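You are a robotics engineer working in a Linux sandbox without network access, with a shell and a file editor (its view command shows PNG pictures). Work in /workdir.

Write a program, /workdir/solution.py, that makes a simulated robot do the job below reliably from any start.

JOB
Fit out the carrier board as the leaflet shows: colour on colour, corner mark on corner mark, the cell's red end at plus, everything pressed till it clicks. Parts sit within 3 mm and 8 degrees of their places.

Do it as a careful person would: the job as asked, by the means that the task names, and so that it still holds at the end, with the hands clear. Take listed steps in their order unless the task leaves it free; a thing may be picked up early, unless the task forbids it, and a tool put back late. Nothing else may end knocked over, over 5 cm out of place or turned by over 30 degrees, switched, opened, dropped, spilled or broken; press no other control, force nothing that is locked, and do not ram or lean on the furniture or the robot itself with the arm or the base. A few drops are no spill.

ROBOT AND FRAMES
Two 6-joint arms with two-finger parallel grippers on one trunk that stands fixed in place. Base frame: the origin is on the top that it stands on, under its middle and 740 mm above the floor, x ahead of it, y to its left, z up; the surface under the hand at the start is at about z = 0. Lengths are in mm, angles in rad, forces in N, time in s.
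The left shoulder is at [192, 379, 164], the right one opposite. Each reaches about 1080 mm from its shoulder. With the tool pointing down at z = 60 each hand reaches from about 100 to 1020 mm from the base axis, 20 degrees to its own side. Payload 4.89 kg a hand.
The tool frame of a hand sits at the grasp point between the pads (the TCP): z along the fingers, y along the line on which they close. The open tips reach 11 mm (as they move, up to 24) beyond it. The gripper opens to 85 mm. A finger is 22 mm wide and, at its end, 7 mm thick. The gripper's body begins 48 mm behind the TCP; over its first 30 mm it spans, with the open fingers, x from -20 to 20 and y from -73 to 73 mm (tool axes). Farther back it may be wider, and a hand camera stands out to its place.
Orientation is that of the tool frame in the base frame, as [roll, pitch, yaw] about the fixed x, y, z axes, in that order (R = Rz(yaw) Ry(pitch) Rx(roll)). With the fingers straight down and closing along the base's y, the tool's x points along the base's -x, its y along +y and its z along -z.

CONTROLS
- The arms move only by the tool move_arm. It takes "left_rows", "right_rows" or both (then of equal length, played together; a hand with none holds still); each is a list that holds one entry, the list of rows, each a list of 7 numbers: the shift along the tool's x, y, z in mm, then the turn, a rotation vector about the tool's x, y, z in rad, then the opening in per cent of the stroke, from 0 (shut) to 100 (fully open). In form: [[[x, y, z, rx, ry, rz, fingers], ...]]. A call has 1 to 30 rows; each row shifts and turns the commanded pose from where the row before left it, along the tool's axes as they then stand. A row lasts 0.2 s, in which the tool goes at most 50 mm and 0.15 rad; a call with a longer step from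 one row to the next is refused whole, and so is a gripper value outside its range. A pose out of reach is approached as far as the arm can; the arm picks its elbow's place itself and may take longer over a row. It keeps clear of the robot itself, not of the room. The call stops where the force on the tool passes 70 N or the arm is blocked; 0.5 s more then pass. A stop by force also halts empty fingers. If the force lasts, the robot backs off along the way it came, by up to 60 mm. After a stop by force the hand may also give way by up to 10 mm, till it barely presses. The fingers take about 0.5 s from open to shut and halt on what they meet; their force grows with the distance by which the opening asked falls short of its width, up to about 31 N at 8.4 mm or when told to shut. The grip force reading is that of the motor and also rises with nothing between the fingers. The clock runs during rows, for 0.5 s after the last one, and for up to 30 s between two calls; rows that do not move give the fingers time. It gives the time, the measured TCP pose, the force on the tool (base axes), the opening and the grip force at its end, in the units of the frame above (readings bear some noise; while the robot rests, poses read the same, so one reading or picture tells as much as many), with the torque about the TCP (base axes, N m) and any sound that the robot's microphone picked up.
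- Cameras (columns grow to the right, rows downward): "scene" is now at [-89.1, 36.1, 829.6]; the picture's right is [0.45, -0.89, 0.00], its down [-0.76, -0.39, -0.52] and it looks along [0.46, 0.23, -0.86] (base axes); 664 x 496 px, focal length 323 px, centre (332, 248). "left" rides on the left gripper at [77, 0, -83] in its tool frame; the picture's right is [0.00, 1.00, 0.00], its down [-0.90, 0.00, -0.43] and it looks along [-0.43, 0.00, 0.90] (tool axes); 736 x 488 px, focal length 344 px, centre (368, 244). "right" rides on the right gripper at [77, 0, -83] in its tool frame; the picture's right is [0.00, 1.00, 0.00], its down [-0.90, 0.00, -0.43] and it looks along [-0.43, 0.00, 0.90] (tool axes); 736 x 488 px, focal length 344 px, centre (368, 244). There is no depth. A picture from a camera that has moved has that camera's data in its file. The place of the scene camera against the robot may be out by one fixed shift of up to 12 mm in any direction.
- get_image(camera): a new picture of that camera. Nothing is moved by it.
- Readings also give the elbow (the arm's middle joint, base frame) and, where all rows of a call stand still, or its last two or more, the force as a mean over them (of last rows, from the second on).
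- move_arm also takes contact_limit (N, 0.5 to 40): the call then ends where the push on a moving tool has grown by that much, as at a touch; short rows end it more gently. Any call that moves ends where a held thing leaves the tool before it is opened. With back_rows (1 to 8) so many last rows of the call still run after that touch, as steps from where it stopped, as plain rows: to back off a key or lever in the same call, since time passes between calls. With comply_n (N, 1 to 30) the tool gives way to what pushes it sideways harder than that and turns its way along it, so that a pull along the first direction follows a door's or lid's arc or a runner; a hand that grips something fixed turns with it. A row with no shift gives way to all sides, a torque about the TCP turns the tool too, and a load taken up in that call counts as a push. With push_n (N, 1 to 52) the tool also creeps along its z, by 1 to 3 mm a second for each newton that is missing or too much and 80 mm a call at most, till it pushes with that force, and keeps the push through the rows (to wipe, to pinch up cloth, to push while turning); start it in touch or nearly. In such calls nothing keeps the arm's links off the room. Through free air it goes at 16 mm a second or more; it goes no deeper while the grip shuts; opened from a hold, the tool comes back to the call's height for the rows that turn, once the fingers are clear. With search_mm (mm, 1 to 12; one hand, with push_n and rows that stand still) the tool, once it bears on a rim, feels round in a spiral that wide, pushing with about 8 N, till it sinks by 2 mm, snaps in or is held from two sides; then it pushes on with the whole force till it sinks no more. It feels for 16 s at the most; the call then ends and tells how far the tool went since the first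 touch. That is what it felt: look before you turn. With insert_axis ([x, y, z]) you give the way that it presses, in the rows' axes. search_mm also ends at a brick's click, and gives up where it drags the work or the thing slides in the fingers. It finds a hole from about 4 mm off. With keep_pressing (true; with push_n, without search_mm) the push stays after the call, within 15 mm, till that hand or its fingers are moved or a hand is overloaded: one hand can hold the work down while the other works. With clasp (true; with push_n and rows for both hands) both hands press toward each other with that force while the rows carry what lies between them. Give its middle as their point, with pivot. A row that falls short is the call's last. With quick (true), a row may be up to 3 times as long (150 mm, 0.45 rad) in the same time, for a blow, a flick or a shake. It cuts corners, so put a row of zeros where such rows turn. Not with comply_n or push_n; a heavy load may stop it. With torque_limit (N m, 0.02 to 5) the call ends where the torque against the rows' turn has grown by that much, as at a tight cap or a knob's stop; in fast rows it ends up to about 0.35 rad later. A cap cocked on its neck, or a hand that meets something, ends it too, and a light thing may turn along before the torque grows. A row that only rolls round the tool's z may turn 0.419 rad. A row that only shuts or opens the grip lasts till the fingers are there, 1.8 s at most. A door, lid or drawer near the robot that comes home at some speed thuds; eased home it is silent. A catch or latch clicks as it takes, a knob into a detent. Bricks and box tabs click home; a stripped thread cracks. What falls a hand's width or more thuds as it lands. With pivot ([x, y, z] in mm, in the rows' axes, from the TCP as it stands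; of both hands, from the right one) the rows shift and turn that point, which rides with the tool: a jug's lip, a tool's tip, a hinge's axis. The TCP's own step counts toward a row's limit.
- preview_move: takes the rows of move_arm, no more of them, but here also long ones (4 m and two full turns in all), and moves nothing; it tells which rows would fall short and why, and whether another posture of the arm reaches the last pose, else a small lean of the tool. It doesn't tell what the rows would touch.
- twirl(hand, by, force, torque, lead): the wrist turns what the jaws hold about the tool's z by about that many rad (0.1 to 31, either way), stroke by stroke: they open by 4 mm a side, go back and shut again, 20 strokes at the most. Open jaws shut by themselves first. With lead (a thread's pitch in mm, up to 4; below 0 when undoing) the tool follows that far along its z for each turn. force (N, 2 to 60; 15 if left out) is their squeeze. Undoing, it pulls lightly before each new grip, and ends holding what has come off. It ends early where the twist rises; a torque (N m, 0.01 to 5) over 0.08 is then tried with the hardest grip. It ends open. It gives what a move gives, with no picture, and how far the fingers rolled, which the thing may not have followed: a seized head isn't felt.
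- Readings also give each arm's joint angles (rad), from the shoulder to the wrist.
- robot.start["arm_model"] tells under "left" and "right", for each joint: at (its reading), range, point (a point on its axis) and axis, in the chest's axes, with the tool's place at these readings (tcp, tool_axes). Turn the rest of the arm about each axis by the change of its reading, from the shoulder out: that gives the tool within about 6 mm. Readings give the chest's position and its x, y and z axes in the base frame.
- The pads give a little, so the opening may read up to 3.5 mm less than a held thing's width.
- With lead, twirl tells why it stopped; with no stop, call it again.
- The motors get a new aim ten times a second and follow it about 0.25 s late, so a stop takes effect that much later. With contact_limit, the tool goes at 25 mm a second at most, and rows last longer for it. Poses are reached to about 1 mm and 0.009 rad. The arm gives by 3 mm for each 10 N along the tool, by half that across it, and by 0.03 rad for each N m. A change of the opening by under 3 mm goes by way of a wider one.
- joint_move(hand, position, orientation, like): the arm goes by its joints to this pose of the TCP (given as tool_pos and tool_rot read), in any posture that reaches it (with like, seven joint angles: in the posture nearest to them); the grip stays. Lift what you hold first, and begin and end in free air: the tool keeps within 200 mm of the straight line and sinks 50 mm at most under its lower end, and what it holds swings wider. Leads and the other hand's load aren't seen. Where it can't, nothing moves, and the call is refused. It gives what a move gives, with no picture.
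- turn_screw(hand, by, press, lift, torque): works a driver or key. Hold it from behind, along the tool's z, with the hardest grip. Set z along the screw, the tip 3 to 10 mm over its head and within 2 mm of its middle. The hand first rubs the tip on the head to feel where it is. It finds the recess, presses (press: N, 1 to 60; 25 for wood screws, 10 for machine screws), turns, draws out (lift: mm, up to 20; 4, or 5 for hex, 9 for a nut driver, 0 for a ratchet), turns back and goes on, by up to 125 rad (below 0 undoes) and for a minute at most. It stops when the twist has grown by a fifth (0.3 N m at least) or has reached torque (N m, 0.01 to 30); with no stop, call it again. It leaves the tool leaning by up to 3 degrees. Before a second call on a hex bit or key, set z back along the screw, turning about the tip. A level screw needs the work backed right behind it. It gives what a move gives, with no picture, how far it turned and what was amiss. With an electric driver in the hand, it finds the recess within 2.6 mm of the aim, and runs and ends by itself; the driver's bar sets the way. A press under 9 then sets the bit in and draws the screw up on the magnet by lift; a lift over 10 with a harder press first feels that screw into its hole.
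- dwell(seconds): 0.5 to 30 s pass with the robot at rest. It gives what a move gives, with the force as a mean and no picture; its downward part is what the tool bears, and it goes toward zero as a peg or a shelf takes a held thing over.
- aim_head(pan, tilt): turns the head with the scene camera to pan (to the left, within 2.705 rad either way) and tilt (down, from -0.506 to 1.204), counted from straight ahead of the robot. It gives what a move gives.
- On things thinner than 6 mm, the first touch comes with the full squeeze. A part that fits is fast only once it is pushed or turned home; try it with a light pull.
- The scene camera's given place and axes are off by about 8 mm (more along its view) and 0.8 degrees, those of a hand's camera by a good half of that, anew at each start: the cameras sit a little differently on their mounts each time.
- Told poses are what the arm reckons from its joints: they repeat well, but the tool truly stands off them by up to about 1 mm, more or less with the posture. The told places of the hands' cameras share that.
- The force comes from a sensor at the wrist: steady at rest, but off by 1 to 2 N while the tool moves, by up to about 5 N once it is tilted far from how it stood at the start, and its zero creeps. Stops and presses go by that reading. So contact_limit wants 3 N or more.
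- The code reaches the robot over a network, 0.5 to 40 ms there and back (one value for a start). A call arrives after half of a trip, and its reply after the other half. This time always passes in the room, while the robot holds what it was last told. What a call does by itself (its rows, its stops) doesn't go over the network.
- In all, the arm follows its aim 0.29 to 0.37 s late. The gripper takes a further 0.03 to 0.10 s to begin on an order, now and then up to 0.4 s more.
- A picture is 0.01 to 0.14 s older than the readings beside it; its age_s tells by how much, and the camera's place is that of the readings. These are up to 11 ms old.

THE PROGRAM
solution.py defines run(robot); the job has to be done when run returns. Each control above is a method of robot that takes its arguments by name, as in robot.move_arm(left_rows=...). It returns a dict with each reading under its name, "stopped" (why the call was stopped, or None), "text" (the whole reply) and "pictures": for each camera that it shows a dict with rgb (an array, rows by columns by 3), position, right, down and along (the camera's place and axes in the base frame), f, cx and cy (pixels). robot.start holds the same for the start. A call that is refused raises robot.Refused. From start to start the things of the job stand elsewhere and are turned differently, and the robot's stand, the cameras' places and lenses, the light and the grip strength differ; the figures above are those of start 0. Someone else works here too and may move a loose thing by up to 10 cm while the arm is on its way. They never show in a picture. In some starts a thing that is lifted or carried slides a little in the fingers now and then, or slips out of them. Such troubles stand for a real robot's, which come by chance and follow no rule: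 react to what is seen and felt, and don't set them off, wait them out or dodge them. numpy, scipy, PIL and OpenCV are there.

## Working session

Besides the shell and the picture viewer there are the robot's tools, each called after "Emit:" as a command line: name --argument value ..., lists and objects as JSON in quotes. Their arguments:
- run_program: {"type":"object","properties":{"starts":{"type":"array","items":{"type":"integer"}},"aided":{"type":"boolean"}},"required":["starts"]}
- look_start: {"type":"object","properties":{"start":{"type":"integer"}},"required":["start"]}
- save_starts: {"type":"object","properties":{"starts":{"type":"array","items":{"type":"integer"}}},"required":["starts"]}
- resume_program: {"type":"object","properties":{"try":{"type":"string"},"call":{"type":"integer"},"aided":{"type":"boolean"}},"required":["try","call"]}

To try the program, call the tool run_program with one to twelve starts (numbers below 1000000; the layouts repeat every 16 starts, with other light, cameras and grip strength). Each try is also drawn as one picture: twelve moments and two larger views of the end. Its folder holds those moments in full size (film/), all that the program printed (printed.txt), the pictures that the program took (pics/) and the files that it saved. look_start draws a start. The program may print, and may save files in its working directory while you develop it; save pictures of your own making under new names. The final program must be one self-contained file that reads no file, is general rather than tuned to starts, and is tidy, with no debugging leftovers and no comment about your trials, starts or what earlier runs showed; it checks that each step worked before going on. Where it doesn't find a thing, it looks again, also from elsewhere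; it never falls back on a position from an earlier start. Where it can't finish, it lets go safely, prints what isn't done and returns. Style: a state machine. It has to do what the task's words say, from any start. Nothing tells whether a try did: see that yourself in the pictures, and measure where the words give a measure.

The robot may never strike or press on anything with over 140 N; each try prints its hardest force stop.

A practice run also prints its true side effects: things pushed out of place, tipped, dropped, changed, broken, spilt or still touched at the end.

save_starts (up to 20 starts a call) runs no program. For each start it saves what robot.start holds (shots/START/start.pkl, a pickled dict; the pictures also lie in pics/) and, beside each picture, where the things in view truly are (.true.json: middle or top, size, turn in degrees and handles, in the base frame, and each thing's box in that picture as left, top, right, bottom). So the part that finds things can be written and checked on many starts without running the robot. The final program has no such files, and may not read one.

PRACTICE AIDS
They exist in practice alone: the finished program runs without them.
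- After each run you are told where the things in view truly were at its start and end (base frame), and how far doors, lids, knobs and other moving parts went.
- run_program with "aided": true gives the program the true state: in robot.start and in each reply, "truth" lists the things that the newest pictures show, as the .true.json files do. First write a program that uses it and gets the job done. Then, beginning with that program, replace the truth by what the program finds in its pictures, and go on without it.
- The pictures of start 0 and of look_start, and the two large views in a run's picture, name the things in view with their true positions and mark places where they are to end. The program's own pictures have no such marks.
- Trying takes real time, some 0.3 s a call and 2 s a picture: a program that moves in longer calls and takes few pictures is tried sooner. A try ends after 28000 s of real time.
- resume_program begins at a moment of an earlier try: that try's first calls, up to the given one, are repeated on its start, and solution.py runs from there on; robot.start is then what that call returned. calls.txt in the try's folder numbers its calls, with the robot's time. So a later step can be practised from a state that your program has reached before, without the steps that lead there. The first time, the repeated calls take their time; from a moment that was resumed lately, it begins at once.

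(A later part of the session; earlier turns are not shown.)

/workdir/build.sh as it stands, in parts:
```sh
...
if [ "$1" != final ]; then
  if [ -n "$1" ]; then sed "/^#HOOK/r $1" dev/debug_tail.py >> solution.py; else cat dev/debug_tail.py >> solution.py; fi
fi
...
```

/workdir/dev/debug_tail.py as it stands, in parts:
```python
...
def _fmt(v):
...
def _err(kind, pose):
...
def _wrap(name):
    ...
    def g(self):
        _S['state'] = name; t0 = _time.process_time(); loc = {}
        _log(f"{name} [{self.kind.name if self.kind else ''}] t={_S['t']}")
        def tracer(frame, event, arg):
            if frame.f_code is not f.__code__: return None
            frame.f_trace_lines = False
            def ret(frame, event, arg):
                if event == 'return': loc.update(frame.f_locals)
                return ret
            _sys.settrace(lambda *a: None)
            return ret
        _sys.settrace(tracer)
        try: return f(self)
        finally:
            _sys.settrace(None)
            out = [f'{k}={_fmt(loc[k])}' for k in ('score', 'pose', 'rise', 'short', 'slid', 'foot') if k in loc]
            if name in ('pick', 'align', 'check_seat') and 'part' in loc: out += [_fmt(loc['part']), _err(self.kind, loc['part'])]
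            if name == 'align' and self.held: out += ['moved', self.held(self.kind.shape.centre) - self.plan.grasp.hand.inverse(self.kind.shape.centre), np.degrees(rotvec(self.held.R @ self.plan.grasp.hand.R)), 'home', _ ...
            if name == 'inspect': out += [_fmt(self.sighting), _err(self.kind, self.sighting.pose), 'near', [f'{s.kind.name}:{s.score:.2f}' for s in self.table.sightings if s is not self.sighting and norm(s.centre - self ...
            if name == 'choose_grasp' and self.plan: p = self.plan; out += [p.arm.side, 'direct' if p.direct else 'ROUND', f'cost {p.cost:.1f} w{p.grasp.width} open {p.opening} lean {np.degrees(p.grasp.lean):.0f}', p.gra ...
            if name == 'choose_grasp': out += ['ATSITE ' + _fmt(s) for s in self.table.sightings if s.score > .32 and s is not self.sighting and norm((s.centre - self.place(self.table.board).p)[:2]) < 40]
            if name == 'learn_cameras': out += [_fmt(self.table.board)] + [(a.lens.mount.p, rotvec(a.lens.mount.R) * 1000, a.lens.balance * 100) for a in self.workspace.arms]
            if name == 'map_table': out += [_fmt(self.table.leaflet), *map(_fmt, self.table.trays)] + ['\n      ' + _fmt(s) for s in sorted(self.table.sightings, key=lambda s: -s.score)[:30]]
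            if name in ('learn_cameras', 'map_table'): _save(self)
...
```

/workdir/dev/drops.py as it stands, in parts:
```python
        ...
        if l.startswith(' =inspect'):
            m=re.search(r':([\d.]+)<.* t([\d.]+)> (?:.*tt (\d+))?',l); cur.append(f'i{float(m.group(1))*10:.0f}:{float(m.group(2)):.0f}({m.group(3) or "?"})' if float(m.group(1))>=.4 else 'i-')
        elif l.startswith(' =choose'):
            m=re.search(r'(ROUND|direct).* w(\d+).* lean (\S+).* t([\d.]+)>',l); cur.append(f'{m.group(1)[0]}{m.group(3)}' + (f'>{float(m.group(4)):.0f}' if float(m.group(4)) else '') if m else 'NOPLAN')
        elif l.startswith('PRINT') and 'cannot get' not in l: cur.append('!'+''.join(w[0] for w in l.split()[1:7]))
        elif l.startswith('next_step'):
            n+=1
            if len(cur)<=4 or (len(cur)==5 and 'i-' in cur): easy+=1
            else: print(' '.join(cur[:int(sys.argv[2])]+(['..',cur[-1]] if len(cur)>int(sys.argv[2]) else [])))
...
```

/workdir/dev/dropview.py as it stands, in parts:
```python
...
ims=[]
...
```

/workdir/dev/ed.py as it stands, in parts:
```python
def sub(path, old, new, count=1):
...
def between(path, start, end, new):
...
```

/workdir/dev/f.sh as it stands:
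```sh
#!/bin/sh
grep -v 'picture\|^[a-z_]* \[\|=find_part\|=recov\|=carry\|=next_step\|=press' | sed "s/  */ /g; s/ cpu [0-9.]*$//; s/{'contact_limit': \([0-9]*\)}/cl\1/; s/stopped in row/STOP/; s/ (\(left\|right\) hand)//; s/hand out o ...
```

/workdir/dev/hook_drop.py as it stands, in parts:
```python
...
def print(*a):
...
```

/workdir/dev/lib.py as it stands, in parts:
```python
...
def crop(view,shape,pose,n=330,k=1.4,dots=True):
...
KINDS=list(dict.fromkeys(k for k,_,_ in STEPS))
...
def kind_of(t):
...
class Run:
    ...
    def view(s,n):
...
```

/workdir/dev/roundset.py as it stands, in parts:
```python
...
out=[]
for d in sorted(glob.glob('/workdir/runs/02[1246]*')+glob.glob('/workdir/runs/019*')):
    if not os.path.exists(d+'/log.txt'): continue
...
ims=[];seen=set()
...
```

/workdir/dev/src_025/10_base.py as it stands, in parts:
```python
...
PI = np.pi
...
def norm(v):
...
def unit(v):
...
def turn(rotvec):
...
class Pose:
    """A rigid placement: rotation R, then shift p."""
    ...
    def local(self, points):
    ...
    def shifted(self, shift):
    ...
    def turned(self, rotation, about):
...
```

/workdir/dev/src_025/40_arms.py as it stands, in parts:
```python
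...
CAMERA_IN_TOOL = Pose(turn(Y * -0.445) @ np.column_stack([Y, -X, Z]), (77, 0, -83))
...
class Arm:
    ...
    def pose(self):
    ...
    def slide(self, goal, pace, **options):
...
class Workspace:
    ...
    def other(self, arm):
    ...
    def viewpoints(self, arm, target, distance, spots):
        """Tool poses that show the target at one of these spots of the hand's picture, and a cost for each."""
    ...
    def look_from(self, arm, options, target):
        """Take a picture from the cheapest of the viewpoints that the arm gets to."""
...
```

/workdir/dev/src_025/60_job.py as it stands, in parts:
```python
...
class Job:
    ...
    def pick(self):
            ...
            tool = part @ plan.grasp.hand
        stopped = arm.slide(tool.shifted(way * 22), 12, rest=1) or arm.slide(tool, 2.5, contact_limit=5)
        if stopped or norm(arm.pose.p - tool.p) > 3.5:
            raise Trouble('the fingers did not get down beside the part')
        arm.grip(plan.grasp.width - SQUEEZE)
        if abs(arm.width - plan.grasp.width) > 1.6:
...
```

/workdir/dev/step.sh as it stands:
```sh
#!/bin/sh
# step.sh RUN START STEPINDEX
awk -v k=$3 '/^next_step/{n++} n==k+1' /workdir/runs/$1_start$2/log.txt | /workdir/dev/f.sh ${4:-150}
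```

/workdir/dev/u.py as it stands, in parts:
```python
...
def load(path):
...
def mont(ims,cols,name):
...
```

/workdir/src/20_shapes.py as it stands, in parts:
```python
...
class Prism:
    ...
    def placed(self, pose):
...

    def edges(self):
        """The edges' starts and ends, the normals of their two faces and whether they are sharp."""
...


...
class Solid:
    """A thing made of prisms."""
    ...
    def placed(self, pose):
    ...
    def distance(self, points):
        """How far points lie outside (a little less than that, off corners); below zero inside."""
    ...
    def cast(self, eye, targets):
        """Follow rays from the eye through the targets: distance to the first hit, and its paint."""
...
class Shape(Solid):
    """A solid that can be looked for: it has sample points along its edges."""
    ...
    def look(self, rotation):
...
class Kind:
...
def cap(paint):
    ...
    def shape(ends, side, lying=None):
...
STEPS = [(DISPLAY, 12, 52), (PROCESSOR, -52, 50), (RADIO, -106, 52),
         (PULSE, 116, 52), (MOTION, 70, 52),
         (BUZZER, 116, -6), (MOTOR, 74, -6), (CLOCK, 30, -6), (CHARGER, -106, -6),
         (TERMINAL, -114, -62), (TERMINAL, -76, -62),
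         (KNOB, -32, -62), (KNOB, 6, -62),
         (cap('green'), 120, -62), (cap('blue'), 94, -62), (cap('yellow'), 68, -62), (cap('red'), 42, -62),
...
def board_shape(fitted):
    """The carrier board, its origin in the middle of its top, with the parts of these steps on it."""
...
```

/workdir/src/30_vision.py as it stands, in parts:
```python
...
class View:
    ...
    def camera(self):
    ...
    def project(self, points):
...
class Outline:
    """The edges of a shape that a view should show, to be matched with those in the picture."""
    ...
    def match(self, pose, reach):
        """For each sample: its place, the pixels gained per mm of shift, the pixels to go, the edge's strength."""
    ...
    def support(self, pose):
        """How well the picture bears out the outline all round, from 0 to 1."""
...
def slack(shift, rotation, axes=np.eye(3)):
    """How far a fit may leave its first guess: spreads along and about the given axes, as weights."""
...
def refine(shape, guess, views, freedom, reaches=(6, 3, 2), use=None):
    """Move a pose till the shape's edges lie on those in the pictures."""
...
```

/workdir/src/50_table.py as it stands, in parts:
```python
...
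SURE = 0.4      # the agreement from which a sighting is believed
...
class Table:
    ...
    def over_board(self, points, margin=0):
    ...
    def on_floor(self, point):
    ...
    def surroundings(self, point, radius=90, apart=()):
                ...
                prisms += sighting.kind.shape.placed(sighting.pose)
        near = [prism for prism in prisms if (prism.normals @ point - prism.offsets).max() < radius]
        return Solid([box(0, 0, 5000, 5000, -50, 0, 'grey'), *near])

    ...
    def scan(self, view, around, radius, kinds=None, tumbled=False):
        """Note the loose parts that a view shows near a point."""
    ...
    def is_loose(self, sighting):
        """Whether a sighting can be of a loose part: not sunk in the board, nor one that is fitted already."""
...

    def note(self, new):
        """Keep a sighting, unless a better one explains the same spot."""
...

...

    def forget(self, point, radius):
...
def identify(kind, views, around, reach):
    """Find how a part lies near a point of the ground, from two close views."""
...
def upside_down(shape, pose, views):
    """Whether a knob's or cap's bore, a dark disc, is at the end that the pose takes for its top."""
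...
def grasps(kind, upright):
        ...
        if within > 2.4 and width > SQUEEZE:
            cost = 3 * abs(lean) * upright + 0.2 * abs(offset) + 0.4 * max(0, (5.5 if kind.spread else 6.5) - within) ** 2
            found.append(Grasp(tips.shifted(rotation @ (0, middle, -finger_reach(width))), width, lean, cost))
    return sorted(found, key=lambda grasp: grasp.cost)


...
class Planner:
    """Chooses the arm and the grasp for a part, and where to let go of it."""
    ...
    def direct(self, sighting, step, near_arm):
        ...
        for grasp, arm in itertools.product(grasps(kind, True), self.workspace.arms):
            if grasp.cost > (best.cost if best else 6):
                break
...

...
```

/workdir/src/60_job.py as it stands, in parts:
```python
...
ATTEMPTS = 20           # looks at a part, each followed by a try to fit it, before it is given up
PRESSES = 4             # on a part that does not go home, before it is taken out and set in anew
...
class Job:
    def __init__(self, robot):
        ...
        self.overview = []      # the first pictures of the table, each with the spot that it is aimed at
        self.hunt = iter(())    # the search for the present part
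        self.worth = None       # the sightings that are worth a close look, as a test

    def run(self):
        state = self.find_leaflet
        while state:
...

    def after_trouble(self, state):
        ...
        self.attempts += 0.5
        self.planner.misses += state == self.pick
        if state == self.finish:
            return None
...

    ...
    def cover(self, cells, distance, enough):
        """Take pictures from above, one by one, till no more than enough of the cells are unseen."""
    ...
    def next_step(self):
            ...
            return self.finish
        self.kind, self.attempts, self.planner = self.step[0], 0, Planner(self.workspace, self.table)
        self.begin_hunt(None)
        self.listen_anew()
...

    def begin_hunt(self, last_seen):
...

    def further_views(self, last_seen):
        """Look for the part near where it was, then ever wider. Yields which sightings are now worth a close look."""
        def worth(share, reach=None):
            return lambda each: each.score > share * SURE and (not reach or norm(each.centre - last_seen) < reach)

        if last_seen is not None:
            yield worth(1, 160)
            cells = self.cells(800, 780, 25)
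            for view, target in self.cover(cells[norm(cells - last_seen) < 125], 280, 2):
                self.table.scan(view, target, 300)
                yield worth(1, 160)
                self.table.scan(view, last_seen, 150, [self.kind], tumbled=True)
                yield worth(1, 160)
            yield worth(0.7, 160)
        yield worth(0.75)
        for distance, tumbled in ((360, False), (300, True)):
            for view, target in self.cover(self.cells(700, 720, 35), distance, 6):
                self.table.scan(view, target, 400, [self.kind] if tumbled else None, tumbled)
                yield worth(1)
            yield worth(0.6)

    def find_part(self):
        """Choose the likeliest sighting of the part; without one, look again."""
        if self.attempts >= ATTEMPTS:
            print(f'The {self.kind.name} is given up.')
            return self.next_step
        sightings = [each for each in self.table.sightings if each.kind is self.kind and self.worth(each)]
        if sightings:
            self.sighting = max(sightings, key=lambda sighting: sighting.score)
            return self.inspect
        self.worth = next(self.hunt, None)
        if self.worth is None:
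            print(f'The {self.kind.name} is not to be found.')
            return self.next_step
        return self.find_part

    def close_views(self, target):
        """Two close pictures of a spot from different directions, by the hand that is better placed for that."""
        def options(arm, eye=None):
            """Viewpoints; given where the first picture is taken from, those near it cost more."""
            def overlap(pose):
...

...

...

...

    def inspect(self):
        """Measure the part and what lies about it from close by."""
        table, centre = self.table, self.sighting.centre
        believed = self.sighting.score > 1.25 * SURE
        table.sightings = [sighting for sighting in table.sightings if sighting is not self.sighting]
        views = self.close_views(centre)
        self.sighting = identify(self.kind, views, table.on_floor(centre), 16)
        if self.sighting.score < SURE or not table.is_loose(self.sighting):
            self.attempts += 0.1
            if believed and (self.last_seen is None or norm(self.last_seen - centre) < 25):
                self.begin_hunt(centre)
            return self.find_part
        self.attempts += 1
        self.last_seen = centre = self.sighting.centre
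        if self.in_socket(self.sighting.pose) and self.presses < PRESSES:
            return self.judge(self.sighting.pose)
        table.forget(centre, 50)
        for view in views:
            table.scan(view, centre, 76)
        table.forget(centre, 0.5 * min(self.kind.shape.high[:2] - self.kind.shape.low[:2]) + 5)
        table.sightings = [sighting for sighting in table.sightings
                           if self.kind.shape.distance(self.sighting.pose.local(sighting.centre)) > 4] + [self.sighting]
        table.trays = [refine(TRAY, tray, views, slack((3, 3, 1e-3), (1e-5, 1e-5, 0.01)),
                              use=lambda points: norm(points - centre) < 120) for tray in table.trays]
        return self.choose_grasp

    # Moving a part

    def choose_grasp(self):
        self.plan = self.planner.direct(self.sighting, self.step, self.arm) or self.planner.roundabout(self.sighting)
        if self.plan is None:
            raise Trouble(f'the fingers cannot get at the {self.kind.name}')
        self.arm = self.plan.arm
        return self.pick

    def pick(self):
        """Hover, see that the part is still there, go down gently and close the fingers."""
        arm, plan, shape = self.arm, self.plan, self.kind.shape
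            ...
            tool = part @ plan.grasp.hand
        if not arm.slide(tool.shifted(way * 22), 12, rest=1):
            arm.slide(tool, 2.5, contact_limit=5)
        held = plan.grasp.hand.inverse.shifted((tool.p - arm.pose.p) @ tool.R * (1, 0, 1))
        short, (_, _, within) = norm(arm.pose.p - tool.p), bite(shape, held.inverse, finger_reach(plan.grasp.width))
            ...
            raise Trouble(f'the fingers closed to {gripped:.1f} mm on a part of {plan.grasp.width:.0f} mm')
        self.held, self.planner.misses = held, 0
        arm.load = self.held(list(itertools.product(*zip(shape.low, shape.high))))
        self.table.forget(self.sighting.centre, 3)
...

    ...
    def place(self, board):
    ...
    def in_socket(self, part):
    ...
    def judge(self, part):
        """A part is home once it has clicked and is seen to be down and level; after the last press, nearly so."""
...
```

```bash
cd /workdir/dev; sed -i "s/02\[1246\]/02[12467]/" roundset.py; python - <<'E'
from lib import *
import re
r=Run('027_start57'); k=STEPS[15][0]; pics=[]; ims=[]
for l in open(r.dir+'/log.txt'):
    if ' picture ' in l: pics.append(int(l.split()[0]))
    m=re.match(r' =inspect yellow cap:([\d.]+)<\[(.*?)\] y(\S+) t90',l)
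    if m:
        vs=[r.view(n) for n in pics[-2:]]; p=np.array(m.group(2).split(),float)
        s=identify(k,vs,np.array([*p[:2],4]),16)
        for v in vs:
            im=crop(v,k.shape,s.pose,160,1.6,False); c=v.project(s.centre); q=unit(v.project(s.pose.p)-c)*70+80; cv2.circle(im,(int(q[0]),int(q[1])),4,(255,0,0),-1); ims.append(im)
mont(ims,8,'a')
E
./step.sh 027 57 15 | grep -A22 "lean 45" | head -22 | cut -c1-110
```

```text
 =choose_grasp left ROUND cost 7.6 w14 open 22 lean 45 [ 4.8 0. -2. ] <[ 363.3 -111.6 7.9] y120.0 t30.0>
 796 l n10 [ 314.3 -114.2 75.6] F [-0.1 -2. 1.8] w22.0/22.0 g0 
 798 l n3 [ 313.7 -114.4 52.6] F [ 0.6 -2.1 2.4] w22.0/22.0 g0 
 799 l n9 [ 313.3 -114.1 30. ] F [ 0.1 -1.8 1.9] w22.0/22.0 g0 cl5
 800 l n3 [ 313.3 -114.1 29.8] F [-0.1 -2. 2.2] w13.6/9.0 g19 
 =pick score=0.82 short=0.50 <[ 323.4 -131.5 10.8] y110.0 t90.0> ERR [-1.1 -0.1 0.7] yaw 0.0 tt 90
 801 l n6 [ 313.3 -114. 74.1] F [ 0.1 -1.7 2. ] w13.6/9.0 g19 
 803 l n11 [ 366.4 -116.8 78.8] F [ 0.1 1.1 -0.8] w13.6/9.0 g19 
 804 l n23 [ 366.6 -117. 37. ] F [ 0.3 1.6 -0.3] w13.6/9.0 g19 cl4 STOP 23: touch
 805 l n1 [ 366.3 -116.1 37.9] F [ 0.1 1.5 -0.9] w13.6/9.0 g19 
 806 l n3 [ 366.4 -116.1 37.9] F [ 0.6 1.6 -0.8] w20.4/20.0 g0 
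 807 l n6 [ 366.2 -115.8 83.1] F [ 0.5 0.8 -0.9] w20.4/20.0 g0 
 =put_down
 809 l n6 [ 322. -155.6 88.2] F [ 0.3 0. -0.1] w20.4/20.0 g0 
 812 l n6 [ 422.8 -113.9 87.8] F [ 0.7 0.4 -0.7] w20.4/20.0 g0 
 =inspect yellow cap:0.78<[ 363. -115. 14.] y-6.7 t180.0> ERR [ 0. 0. -0.] yaw 0.0 tt 180
 =choose_grasp left ROUND cost 21.8 w14 open 22 lean -120 [-11.2 0. -0.5] <[ 300. -126.3 14.5] y-60.0 t105.0>
 815 l n14 [ 369.2 -129.1 73.8] F [ 0.3 2.7 -0.9] w21.6/22.0 g0 
 817 l n3 [ 369.1 -129.1 50.7] F [-0.1 2.9 -0.7] w21.6/22.0 g0 
 818 l n9 [ 369.1 -128.9 28.9] F [-0.3 2.8 -1. ] w21.6/22.0 g0 cl5
 819 l n3 [ 369. -128.9 29. ] F [ 0. 2.9 -0.8] w13.6/9.0 g21 
 =pick score=0.92 short=0.48 <[ 362.6 -114.9 14. ] y-66.7 t180.0> ERR [-0.4 0.1 -0. ] yaw 0.0 tt 180
```

View /workdir/pics/a.png

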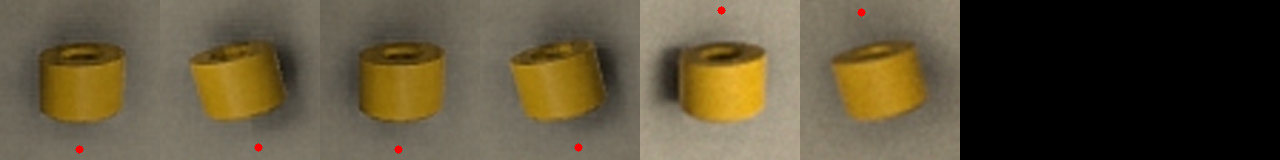

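```bash
cd /workdir/dev; ./step.sh 027 49 9 | grep "=insp\|=choose\|PRINT" | sed -n 3,22p | cut -c1-135; ./step.sh 027 49 17 | grep -A3 "=choose\|STOP" | grep "=choose\|STOP\|=pick" | cut -c1-135; ./step.sh 027 49 1 | grep "=insp\|=choose" | cut -c1-135;  ./step.sh 027 55 11 | grep "=insp\|=choose" | cut -c1-135; ./step.sh 027 55 12 | grep "=insp\|=choose" | cut -c1-135; python dropview.py 027 49:9:1 49:9:6 49:17:2 49:1:2 49:16:2 49:11:2 49:12:2 52:8:3 2>&1 | cut -c1-60
```

```text
PRINT The terminal block slipped out of the fingers.
 =inspect terminal block:0.49<[320.9 60.4 36.4] y-49.5 t109.1> ERR [61.5 77.9 19. ] yaw -169.5 tt 90
 =choose_grasp left ROUND cost 5.8 w13 open 21 lean -75 [0. 0. 2.5] <[220.1 46.1 5.2] y150.0 t30.0>
PRINT pick: the fingers closed to 8.7 mm on a part of 13 mm
 =inspect terminal block:0.37<[321.5 46.1 36.3] y-123.7 t110.5> ERR [60.6 82.3 18.4] yaw 116.3 tt 90
 =inspect terminal block:0.35<[322.4 9. 37.6] y-122.3 t111.4> ERR [61.5 45.2 19.5] yaw 117.7 tt 90
 =inspect terminal block:0.39<[313.7 57.8 38.6] y-91.7 t157.0> ERR [57.8 82.4 15.9] yaw 148.3 tt 90
 =inspect terminal block:0.38<[315.6 46.8 34.2] y138.7 t104.6> ERR [56.6 83.6 18. ] yaw 18.7 tt 90
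 =inspect terminal block:0.42<[314.6 20.4 39.1] y-91.2 t158.0> ERR [58.2 44.7 16.3] yaw 148.8 tt 90
 =choose_grasp right ROUND cost 22.7 w13 open 21 lean -150 [-2.9 0. 4. ] <[219.6 52. 15.7] y120.0 t105.0>
PRINT pick: the fingers closed to 8.4 mm on a part of 13 mm
 =inspect terminal block:0.68<[249.8 -32.8 6.4] y120.7 t89.0> ERR [-0.5 -0.7 0.1] yaw 0.7 tt 90
 =choose_grasp left ROUND cost 6.9 w21 open 29 lean -75 [ 0. 0. -2.] <[208.4 26.6 2.5] y-30.0 t30.0> ATSITE terminal block:0.42<[314.6 
PRINT The terminal block slipped out of the fingers.
 =inspect terminal block:0.11<[213.7 30.2 24.6] y59.6 t149.4> ERR [-13.2 0. 1.7] yaw 172.6 tt 90
 =inspect terminal block:0.64<[315.2 14.5 35.1] y92.8 t159.5> ERR [ 86.6 -15.5 13.4] yaw -154.2 tt 90
 =choose_grasp left ROUND cost 21.8 w19 open 27 lean -120 [-17.2 -0. 4. ] <[218.8 8.5 11.8] y60.0 t105.0>
PRINT pick: the fingers closed to 13.7 mm on a part of 19 mm
 =inspect terminal block:0.55<[316.2 17.6 31.6] y82.7 t149.5> ERR [ 87.6 -17.2 8.6] yaw -164.3 tt 90
 =choose_grasp left ROUND cost 33.7 w8 open 12.8 lean -90 [-20. 0. 4.] <[222.8 11.2 8.7] y120.0 t60.0>
 =choose_grasp right direct cost 2.9 w14 open 22 lean 0 [ 0. 0. -4.] <[-38. -6. 4.3] y0.0 t0.0> ATSITE processor:0.41<[364.7 -20.8 33. 
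 =choose_grasp right direct cost 3.6 w14 open 22 lean 0 [ 0. 0. -4.] <[-38. -6. 4.3] y0.0 t0.0> ATSITE processor:0.41<[364.7 -20.8 33. 
 1346 r n9 [ 553.6 -246.3 34.1] F [0.6 1.2 0.4] w22.1/22.0 g0 cl5 STOP 9: touch
 =pick score=0.85 short=6.44 <[ 553.3 -246.2 -0.1] y108.5 t0.1> truth?
 =choose_grasp right direct cost 5.9 w14 open 22 lean 0 [ 0. -0. -4.] <[-38. -6. 4.3] y0.0 t0.0> ATSITE processor:0.41<[364.7 -20.8 33.
 1359 r n10 [ 553.7 -246. 32.5] F [0.8 0.9 0.2] w22.1/22.0 g0 cl5 STOP 10: touch
 =pick score=0.88 short=5.14 <[ 553.5 -246.1 -0.4] y108.6 t0.0> truth?
 =choose_grasp right direct cost 10.2 w14 open 22 lean -12 [ 0. 0. -2.5] <[-38. -6. 4.3] y0.0 t0.0> ATSITE processor:0.41<[364.7 -20.8 
 =inspect processor:0.52<[220.7 80.8 -0.7] y-75.3 t0.0> ERR [-0.3 -0.2 -0.7] yaw -0.3 tt 0
 =choose_grasp left direct cost 0.4 w52 open 60 lean 0 [ 0. 0. -5.] <[-52. 50. 0.4] y0.0 t0.0>
 =inspect processor:0.08<[294.5 56.1 30.2] y89.0 t38.1> ERR [ 36.6 -12.4 16.2] yaw 172.0 tt 0
 =inspect processor:0.40<[425.7 -14.4 37.7] y-87.5 t148.6> ERR [165.9 -76. 20.2] yaw -4.5 tt 0
 =choose_grasp left ROUND cost 17.9 w47 open 55 lean 105 [12. 0. 2.5] <[523. 1.7 12.6] y30.0 t60.0>
 =inspect processor:0.02<[331.3 171.8 21.2] y48.2 t68.8> ERR [ 77.4 106.1 0.9] yaw 131.2 tt 0
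 =inspect processor:0.60<[259.7 64.8 -0.3] y-83.4 t0.0> ERR [-0.3 -0.2 -0.3] yaw -0.4 tt 0
 =choose_grasp left direct cost 0.4 w30 open 38 lean 0 [ 0. 0. -5.] <[-52. 50. 0.4] y0.0 t0.0> ATSITE processor:0.40<[425.7 -14.4 37.7]
 =inspect knob:0.72<[ 443.6 -347.3 3.5] y-2.7 t0.0> ERR [-0.4 0.7 -0.5] yaw 0.0 tt 0
 =choose_grasp right direct cost 0.0 w18 open 26 lean 0 [ 0. 0. -3.] <[-32. -62. 6.7] y150.0 t0.0>
 =inspect knob:0.51<[352.7 31.7 22.6] y138.1 t64.9> ERR [-28.5 70. 14.6] yaw 0.0 tt 0
 =choose_grasp
 =inspect knob:0.74<[372.7 -37.4 -0.6] y5.2 t0.0> ERR [-1.3 0.6 -0.6] yaw 0.0 tt 0
 =choose_grasp right direct cost 0.0 w18 open 26 lean 0 [ 0. 0. -6.] <[-32. -62. 6.7] y-30.0 t0.0>
 =inspect knob:0.79<[175.7 -71. -0.4] y3.9 t0.0> ERR [-0.3 1. -0.4] yaw 0.0 tt 0
 =choose_grasp left direct cost 0.1 w18 open 26 lean 0 [ 0. 0. -3.] <[ 6. -62. 6.7] y-60.0 t0.0>
49:9:1 493 terminal block:0.49<[320.9 60.4 36.4] y-49.5 t109
49:9:6 540 terminal block:0.42<[314.6 20.4 39.1] y-91.2 t158
49:17:2 1341 cell:0.78<[ 554.7 -245.5 0.1] y108.5 t12.1> tru
49:1:2 134 processor:0.40<[425.7 -14.4 37.7] y-87.5 t148.6> 
49:16:2 1258 red cap:0.61<[ 222.7 -224.5 5.8] y-40.4 t83.8> 
49:11:2 985 knob:0.58<[ 239.2 -191.8 9. ] y120.4 t90.0> ERR 
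49:12:2 1075 knob:0.78<[ 348.9 -145.8 18.6] y0.3 t0.0> ERR [
52:8:3 447 charger:0.45<[419.9 291.4 14.7] y-93.6 t81.0> ERR
```

View /workdir/pics/a.png

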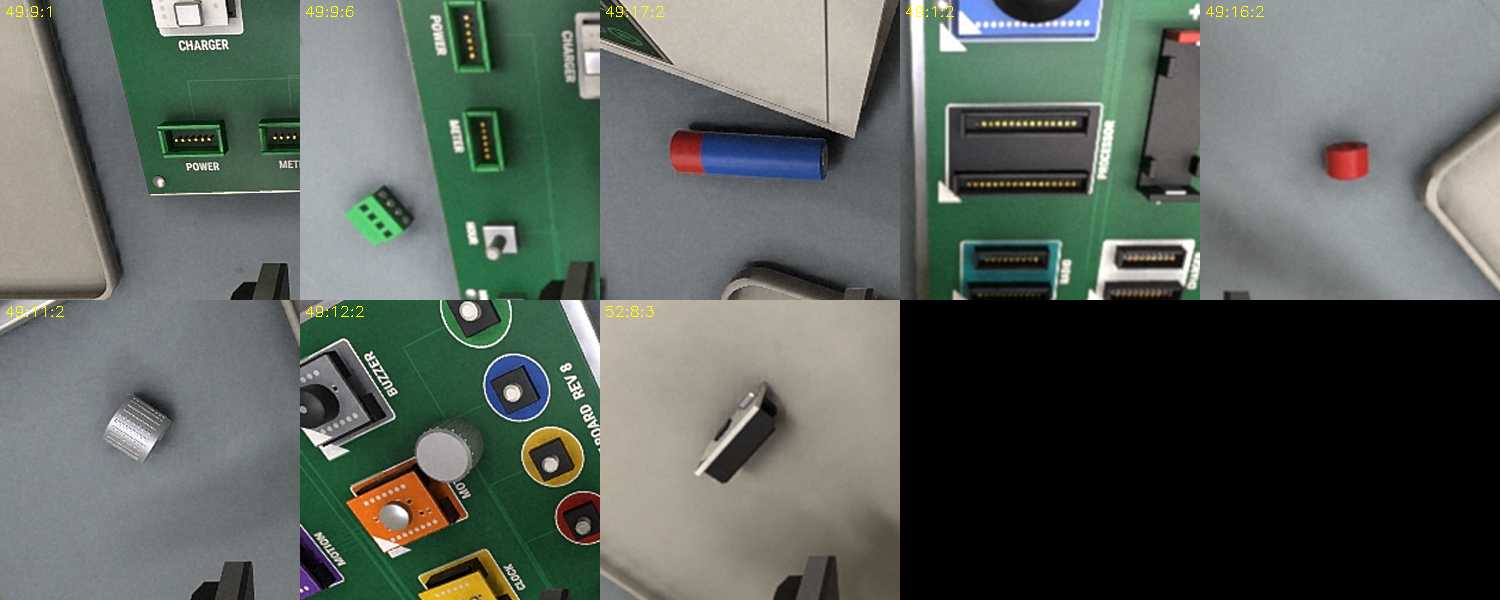

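```bash
cd /workdir/dev; cat > fixset.py <<'E'
from lib import *
import re
out=[]
for d in sorted(glob.glob('/workdir/runs/02[47]*')):
    r=Run(d.split('/')[-1]); pics=[]; seen=[]
    for l in open(d+'/log.txt'):
        if ' picture ' in l: pics.append(int(l.split()[0]))
        m=re.match(r' =inspect (.*?):([\d.]+)<\[(.*?)\] y(\S+) t([\d.]+)>',l)
        if m and float(m.group(2))>=.33:
            p=np.array(m.group(3).split(),float); k=next(k for k in KINDS if k.name==m.group(1))
            if (abs(r.board.local(p))[:2]>(150,100)).any() or any(k is a and norm(p-b)<2 for a,b in seen): continue
            seen.append((k,p)); vs=[r.view(n) for n in pics[-2:]]
            s=identify(k,vs,np.array([*p[:2],18]),16)
            e=min([norm((s.centre-t['centre'])[:2]) for v in vs for t in v.d['truth'] if kind_of(t) is k],default=99)
            if s.score>.33: out.append((d.split('/')[-1],pics[-2:],k.name,s.score,(s.pose.R,s.pose.p),e))
pickle.dump(out,open('fixset.pkl','wb')); print(len(out))
E
time python fixset.py
cat > fixtest.py <<'E'
from lib import *
rows=[]
for run,ns,name,score,pose,e in pickle.load(open('fixset.pkl','rb')):
    r=Run(run); k=next(k for k in KINDS if k.name==name); vs=[r.view(n) for n in ns]; pose=Pose(*pose)
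    B=Pose(*vs[1].d['board']); S=board_shape([STEPS[i] for i in vs[1].d['fitted']]); S2=Shape([p for p in S.prisms if (p.normals@B.local(pose.p)-p.offsets).max()<50])
    solid=Solid(k.shape.placed(pose)); sup=[]
    for v in vs:
        b=refine(S,B,[v],slack((3,3,.1),(.002,.002,.01)),(4,2),lambda q:norm(q-pose.p)<100)
        sup.append(Outline(S2,b,v,lambda q:np.isfinite(solid.cast(v.camera.p,q)[0])).support(b))
    pen=(S.distance(B.local(pose(k.shape.points)))<-1.2).mean()
    rows.append((e<5,np.mean(sup),f'{run[2]}:{run[-2:]}:{ns[1]} {name[:5]} s{score:.2f} h{np.mean(sup):.2f} p{pen:.2f} t{np.degrees(pose.tilt):.0f}'))
T=sorted([x for x in rows if x[0]],key=lambda x:-x[1]); F=sorted([x for x in rows if not x[0]],key=lambda x:x[1])
print(len(T),'true:',*[x[2] for x in T[:14]],sep=' | '); print(len(F),'false:',*[x[2] for x in F[:30]],sep=' | ')
E
python fixtest.py
```

```text
87
47 | true: | 7:50:560 termi s0.58 h0.37 p0.00 t89 | 4:57:204 pulse s0.43 h0.24 p0.02 t16 | 7:49:204 radio s0.65 h0.18 p0.12 t19 | 4:60:408 clock s0.58 h0.13 p0.00 t0 | 4:55:941 blue  s0.62 h0.12 p0.00 t2 | 4:60:689 green s0.62 h0.12 p0.00 t143 | 7:52:230 motio s0.74 h0.12 p0.00 t6 | 4:55:1076 red c s0.62 h0.11 p0.00 t90 | 4:48:206 radio s0.70 h0.10 p0.00 t0 | 7:52:675 knob s0.61 h0.10 p0.00 t90 | 7:48:223 radio s0.68 h0.09 p0.00 t0 | 4:48:892 red c s0.67 h0.09 p0.00 t178 | 7:49:929 termi s0.72 h0.09 p0.00 t0 | 4:52:220 motio s0.71 h0.08 p0.00 t5
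40 | false: | 4:50:684 green s0.65 h0.02 p0.00 t101 | 4:49:836 knob s0.63 h0.03 p0.00 t180 | 4:49:857 knob s0.70 h0.04 p0.00 t178 | 4:49:931 knob s0.66 h0.06 p0.00 t178 | 7:52:1015 cell s0.74 h0.09 p0.00 t84 | 4:49:628 termi s0.39 h0.41 p0.00 t159 | 4:60:579 knob s0.34 h0.58 p0.00 t107 | 7:49:713 termi s0.35 h0.64 p0.00 t159 | 7:49:757 termi s0.50 h0.64 p0.00 t149 | 4:49:564 termi s0.39 h0.64 p0.17 t160 | 7:49:896 termi s0.35 h0.65 p0.11 t112 | 7:49:510 termi s0.39 h0.65 p0.16 t155 | 7:49:519 termi s0.36 h0.67 p0.13 t156 | 7:49:887 termi s0.43 h0.67 p0.22 t160 | 7:49:599 termi s0.55 h0.67 p0.10 t149 | 7:49:540 termi s0.35 h0.67 p0.17 t151 | 4:50:730 green s0.34 h0.67 p0.00 t116 | 7:49:534 termi s0.37 h0.68 p0.20 t153 | 7:49:134 proce s0.46 h0.68 p0.06 t162 | 7:49:493 termi s0.49 h0.69 p0.10 t115 | 7:49:525 termi s0.38 h0.70 p0.12 t155 | 4:49:574 termi s0.39 h0.71 p0.21 t157 | 4:49:463 termi s0.33 h0.72 p0.14 t152 | 4:49:610 termi s0.41 h0.72 p0.00 t170 | 4:49:440 termi s0.45 h0.74 p0.08 t106 | 7:49:585 termi s0.59 h0.75 p0.13 t158 | 7:49:613 termi s0.38 h0.75 p0.06 t160 | 4:49:449 termi s0.45 h0.76 p0.13 t116 | 4:50:373 clock s0.36 h0.76 p0.11 t164 | 7:49:738 termi s0.47 h0.77 p0.00 t161
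real	2m27.420s
user	2m40.072s
sys	0m0.451s
```

```bash
cd /workdir/dev; python - <<'E'
from ed import *
sub('50_table.py', "    def note(self, new):", '''    def is_fixture(self, sighting, views):
        """Whether a sighting is only of the board itself: the edges that the part would hide are there to be seen."""
        def support(view):
            board = refine(self.board_shape, self.board, [view], slack((3, 3, 0.1), (0.002, 0.002, 0.01)), (4, 2),
                           lambda points: norm(points - sighting.centre) < 100)
            return Outline(near, board, view, lambda points: part.cast(view.camera.p, points)[0] < np.inf).support(board)

        part, centre = Solid(sighting.kind.shape.placed(sighting.pose)), self.board.local(sighting.centre)
        if not self.over_board(sighting.centre):
            return False
        near = Shape([prism for prism in self.board_shape.prisms if prism.distance(centre) < 50])
        return np.mean([support(view) for view in views]) > 0.45

    def is_piece(self, sighting):
        """Whether a sighting is only a piece of a larger part, as the cell's red end looks like a cap."""
        return any(other.kind.shape.radius > sighting.kind.shape.radius and other.score > max(SURE, 0.9 * sighting.score)
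                   and other.kind.shape.distance(other.pose.local(sighting.centre)) < 1 for other in self.sightings)

    def note(self, new):''')
sub('50_table.py', "if (prism.normals @ point - prism.offsets).max() < radius]", "if prism.distance(point) < radius]")
sub('20_shapes.py', "    def edges(self):", '''    def distance(self, point):
        return (self.normals @ point - self.offsets).max()

    def edges(self):''')
sub('50_table.py', "            cost = 3 * abs(lean) * upright + 0.2 * abs(offset) + 0.4 * max(0, (5.5 if kind.spread else 6.5) - within) ** 2\n",
 "            cost = 3 * abs(lean) * upright + 0.2 * abs(offset) + np.interp(within, (2.4, 3.9, 5.5, 7, 11), (11, 2, 0.7, 0.2, 0))\n")
sub('50_table.py', "(best.cost if best else 6)", "(best.cost if best else 7)")

between('60_job.py', "        self.hunt = iter(())", "    def run(self):", '''        self.hunt = iter(())    # the search for the present part
        self.worth = None       # the least score of a sighting that is worth a close look, and its greatest distance
        self.doubts = []        # spots at which the present part was sought in vain, each with a weight

''')
sub('60_job.py', "        self.planner.misses += state == self.pick\n", '''        if state in (self.choose_grasp, self.pick):
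            self.planner.misses += 1
            self.doubts.append((self.sighting.centre, 0.03 if self.plan else 0.15))
''')
sub('60_job.py', "        self.kind, self.attempts, self.planner = self.step[0], 0, Planner(self.workspace, self.table)\n", "        self.kind, self.attempts, self.doubts = self.step[0], 0, []\n        self.planner = Planner(self.workspace, self.table)\n")
between('60_job.py', "    def further_views", "    def close_views", '''    def further_views(self, last_seen):
        """Look for the part near where it was, then ever wider. Yields which sightings are now worth a close look."""
        if last_seen is not None:
            yield SURE, 160
            cells = self.cells(800, 780, 25)
            for view, target in self.cover(cells[norm(cells - last_seen) < 125], 280, 2):
                self.table.scan(view, target, 300)
                yield SURE, 160
                self.table.scan(view, last_seen, 220, [self.kind], tumbled=True)
                yield SURE, 160
            yield 0.7 * SURE, 160
        yield 0.75 * SURE, None
        for distance, tumbled in ((360, False), (300, True)):
            for view, target in self.cover(self.cells(700, 720, 35), distance, 6):
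                self.table.scan(view, target, 400, [self.kind] if tumbled else None, tumbled)
                yield SURE, None
            yield 0.6 * SURE, None

    def promise(self, sighting):
        """A sighting's score, less the doubts about its spot."""
        return sighting.score - sum(weight for spot, weight in self.doubts if norm((spot - sighting.centre)[:2]) < 15)

    def find_part(self):
        """Choose the likeliest sighting of the part; without one, look again."""
        if self.attempts >= ATTEMPTS:
            print(f'The {self.kind.name} is given up.')
            return self.next_step
        least, reach = self.worth
        sightings = [each for each in self.table.sightings if each.kind is self.kind and self.promise(each) > least
                     and not self.table.is_piece(each) and (not reach or norm(each.centre - self.last_seen) < reach)]
        if sightings:
            self.sighting = max(sightings, key=self.promise)
            return self.inspect
        self.worth = next(self.hunt, None)
        if self.worth is None:
            print(f'The whole table has been searched for the {self.kind.name}.')
            self.attempts, self.doubts = self.attempts + ATTEMPTS / 3, []
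            self.begin_hunt(self.last_seen)
        return self.find_part

''')
between('60_job.py', "    def inspect(self):", "        table.forget(centre, 0.5 * min", '''    def inspect(self):
        """Measure the part and what lies about it from close by."""
        table, expected = self.table, self.sighting
        table.sightings.remove(expected)
        views = self.close_views(expected.centre)
        self.sighting = identify(self.kind, views, table.on_floor(expected.centre), 16)
        found, centre = self.sighting.score > SURE and table.is_loose(self.sighting), self.sighting.centre
        if found and self.in_socket(self.sighting.pose):
            if self.presses < PRESSES:
                self.attempts += 1
                return self.judge(self.sighting.pose)
        elif found:
            table.forget(centre, 50)
            for view in views:
                table.scan(view, centre, 76)
            found = not table.is_piece(self.sighting) and not table.is_fixture(self.sighting, views)
        if not found:
            self.attempts += 0.1
            self.doubts.append((expected.centre, 0.12))
            if self.last_seen is None and expected.score > 1.25 * SURE:
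                self.begin_hunt(expected.centre)
            return self.find_part
        self.attempts += 1
        self.begin_hunt(centre)
''')
sub('60_job.py', "        self.held, self.planner.misses = held, 0\n", "        self.held, self.planner.misses, self.doubts = held, 0, []\n")
sub('60_job.py', '''for tray in table.trays]
        return self.choose_grasp
''', '''for tray in table.trays]
        return self.find_bore if self.kind.shape.axis is Z and abs(self.sighting.pose.R[2, 2]) < 0.5 else self.choose_grasp

    def find_bore(self):
        """A knob or cap lies on its side: look at one of its ends to tell which way round it is."""
        shape, part, centre = self.kind.shape, self.sighting.pose, self.sighting.centre
        options = [(cost - 15 * min(0.7, abs(unit(pose(CAMERA_IN_TOOL.p) - centre) @ part.R[:, 2])), pose)
                   for cost, pose in self.workspace.viewpoints(self.arm, centre, 175, [(0, 0)])]
        if options:
            view = self.workspace.look_from(self.arm, options, centre)
            if upside_down(shape, refine(shape, part, [view], slack(1, 0.02), (3, 2)), [view]):
                self.sighting.pose = part.turned(turn(part.R[:, 0] * PI), centre)
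        return self.choose_grasp
''')
E
python touches.py 027; for a in "49 16" "49 11" "52 8"; do ./step.sh 027 $a | grep -B5 "not get down" | grep "=choose\|STOP\|=pick" | cut -c1-140; done
```

```text
27:49 991 knob:0.58 90.0 lean 45 [ 2.2 0. -2. ] at [ 260. -180.   30.] went 18.5 [-2.7 1.2 -0.6] ['9'] ['9']
27:49 1263 red cap:0.61 83.8 lean -75 [ 3.2 0. -3.5] at [ 215. -236.   31.] went 17.3 [-0.3 0.2 1.6] ['9'] ['9']
27:49 1346 cell:0.78 12.1 lean 0 [ 0. 0. -4.] at [ 554. -246.   34.] went 15.4 [0.6 1.2 0.4] ['9'] ['9']
27:49 1359 cell:0.74 0.0 lean 0 [ 0. -0. -4.] at [ 554. -246.   32.] went 17.5 [0.8 0.9 0.2] ['10'] ['10']
27:52 452 charger:0.45 81.0 lean 30 [ 0. 0. -2.] at [421. 265.  41.] went 10.4 [0. 0.5 0. ] ['7'] ['9']
 =choose_grasp left ROUND cost 8.5 w14 open 22 lean -75 [ 3.2 0. -3.5] <[ 370.3 -305.1 8.4] y60.0 t30.0> ATSITE terminal block:0.39<[ 351.3 
 1263 l n9 [ 214.7 -236. 31.1] F [-0.3 0.2 1.6] w22.1/22.0 g0 cl5 STOP 9: touch
 =pick score=0.76 short=4.08 <[ 222.6 -224.5 5.8] y53.9 t83.8> ERR [-0.4 -0.5 -1.1] yaw 0.0 tt 86
 991 l n9 [ 260.1 -179.6 30. ] F [-2.7 1.2 -0.6] w26.3/26.0 g0 cl5 STOP 9: touch
 =pick score=0.56 short=3.43 <[ 239.5 -192.2 9. ] y-146.5 t90.0> ERR [-0.7 -0. 3.1] yaw 0.0 tt 90
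 =choose_grasp left ROUND cost 4.3 w32 open 40 lean 30 [ 0. 0. -2.] <[231.9 132.9 0.5] y-120.0 t0.0> ATSITE charger:0.43<[374.4 126.6 37.3] 
 452 l n9 [421.2 265.1 41.2] F [0. 0.5 0. ] w39.5/40.0 g0 cl5 STOP 7: touch
 =pick score=0.61 short=11.54 <[420.5 290.7 14.6] y-93.3 t81.0> ERR [-0.5 0.3 0.6] yaw -3.3 tt 82
```

```bash
cd /workdir/dev; python - <<'E'
from ed import *
sub('60_job.py', '''        if not arm.slide(tool.shifted(way * 22), 12, rest=1):
            arm.slide(tool, 2.5, contact_limit=5)
''', '''        stopped = arm.slide(tool.shifted(way * 22), 12, rest=1) or arm.slide(tool, 2.5, contact_limit=5)
        if stopped and norm(arm.pose.p - tool.p) < 6:      # after a touch the hand stands off further than it need
            arm.slide(tool.shifted(way * 1.2), 1, contact_limit=4)
''')
s=open('debug_tail.py').read()
s=s.replace("""            if name == 'choose_grasp': out += ['ATSITE ' + _fmt(s) for s in self.table.sightings if s.score > .32 and s is not self.sighting and norm((s.centre - self.place(self.table.board).p)[:2]) < 40]\n""","""            if name == 'find_bore': out += ['flipped' if self.sighting.pose is not loc.get('part') else 'kept']\n""").replace("('score', 'pose', 'rise', 'short', 'slid', 'foot')","('score', 'pose', 'rise', 'short', 'slid', 'within')").replace("_err(self.kind, self.sighting.pose), 'near'","_err(self.kind, self.sighting.pose), 'REJ' * (not loc.get('found') and self.sighting.score > SURE), 'near'")
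open('debug_tail.py','w').write(s)
s=open('drops.py').read()
s=s.replace("if float(m.group(1))>=.4 else 'i-')","+'X'*('REJ' in l) if float(m.group(1))>=.4 else 'i-')").replace("        elif l.startswith('PRINT') and","        elif 'flipped' in l: cur.append('F')\n        elif l.startswith('PRINT') and").replace("if len(cur)<=4 or (len(cur)==5 and 'i-' in cur): easy+=1","if len([c for c in cur if c!='i-'])<=8 and cur.count('i-')<4 and not any(c[0] in '!NF' or c[-1]=='X' for c in cur): easy+=1")
open('drops.py','w').write(s)
E
cd ..; ./build.sh dev/hook_drop.py; cd dev; python tumbleplan.py | tail -5 | cut -c1-200
```

```text
2193 solution.py
charger | 109>15(w24 a49 b8.6) 1s | 84>15(w32 a39 b8.2) 0s | 84>D0(w32 a62 b5.0) 0s | 174>90(w22 a51 b5.2) 0s
terminal block | 180>90(w13 a45 b7.0) 2s | 90>15(w21 a30 b7.1) 1s | 90>0(w13 a45 b9.5) 1s | 90>0(w13 a45 b9.5) 1s | 90>5(w21 a30 b7.1) 1s
knob | 90>15(w18 a45 b5.7) 1s | 180>95(w18 a30 b6.5) 0s
green cap | 90>30(w14 a45 b4.9) 1s | 180>105(w14 a60 b4.9) 1s
cell
```

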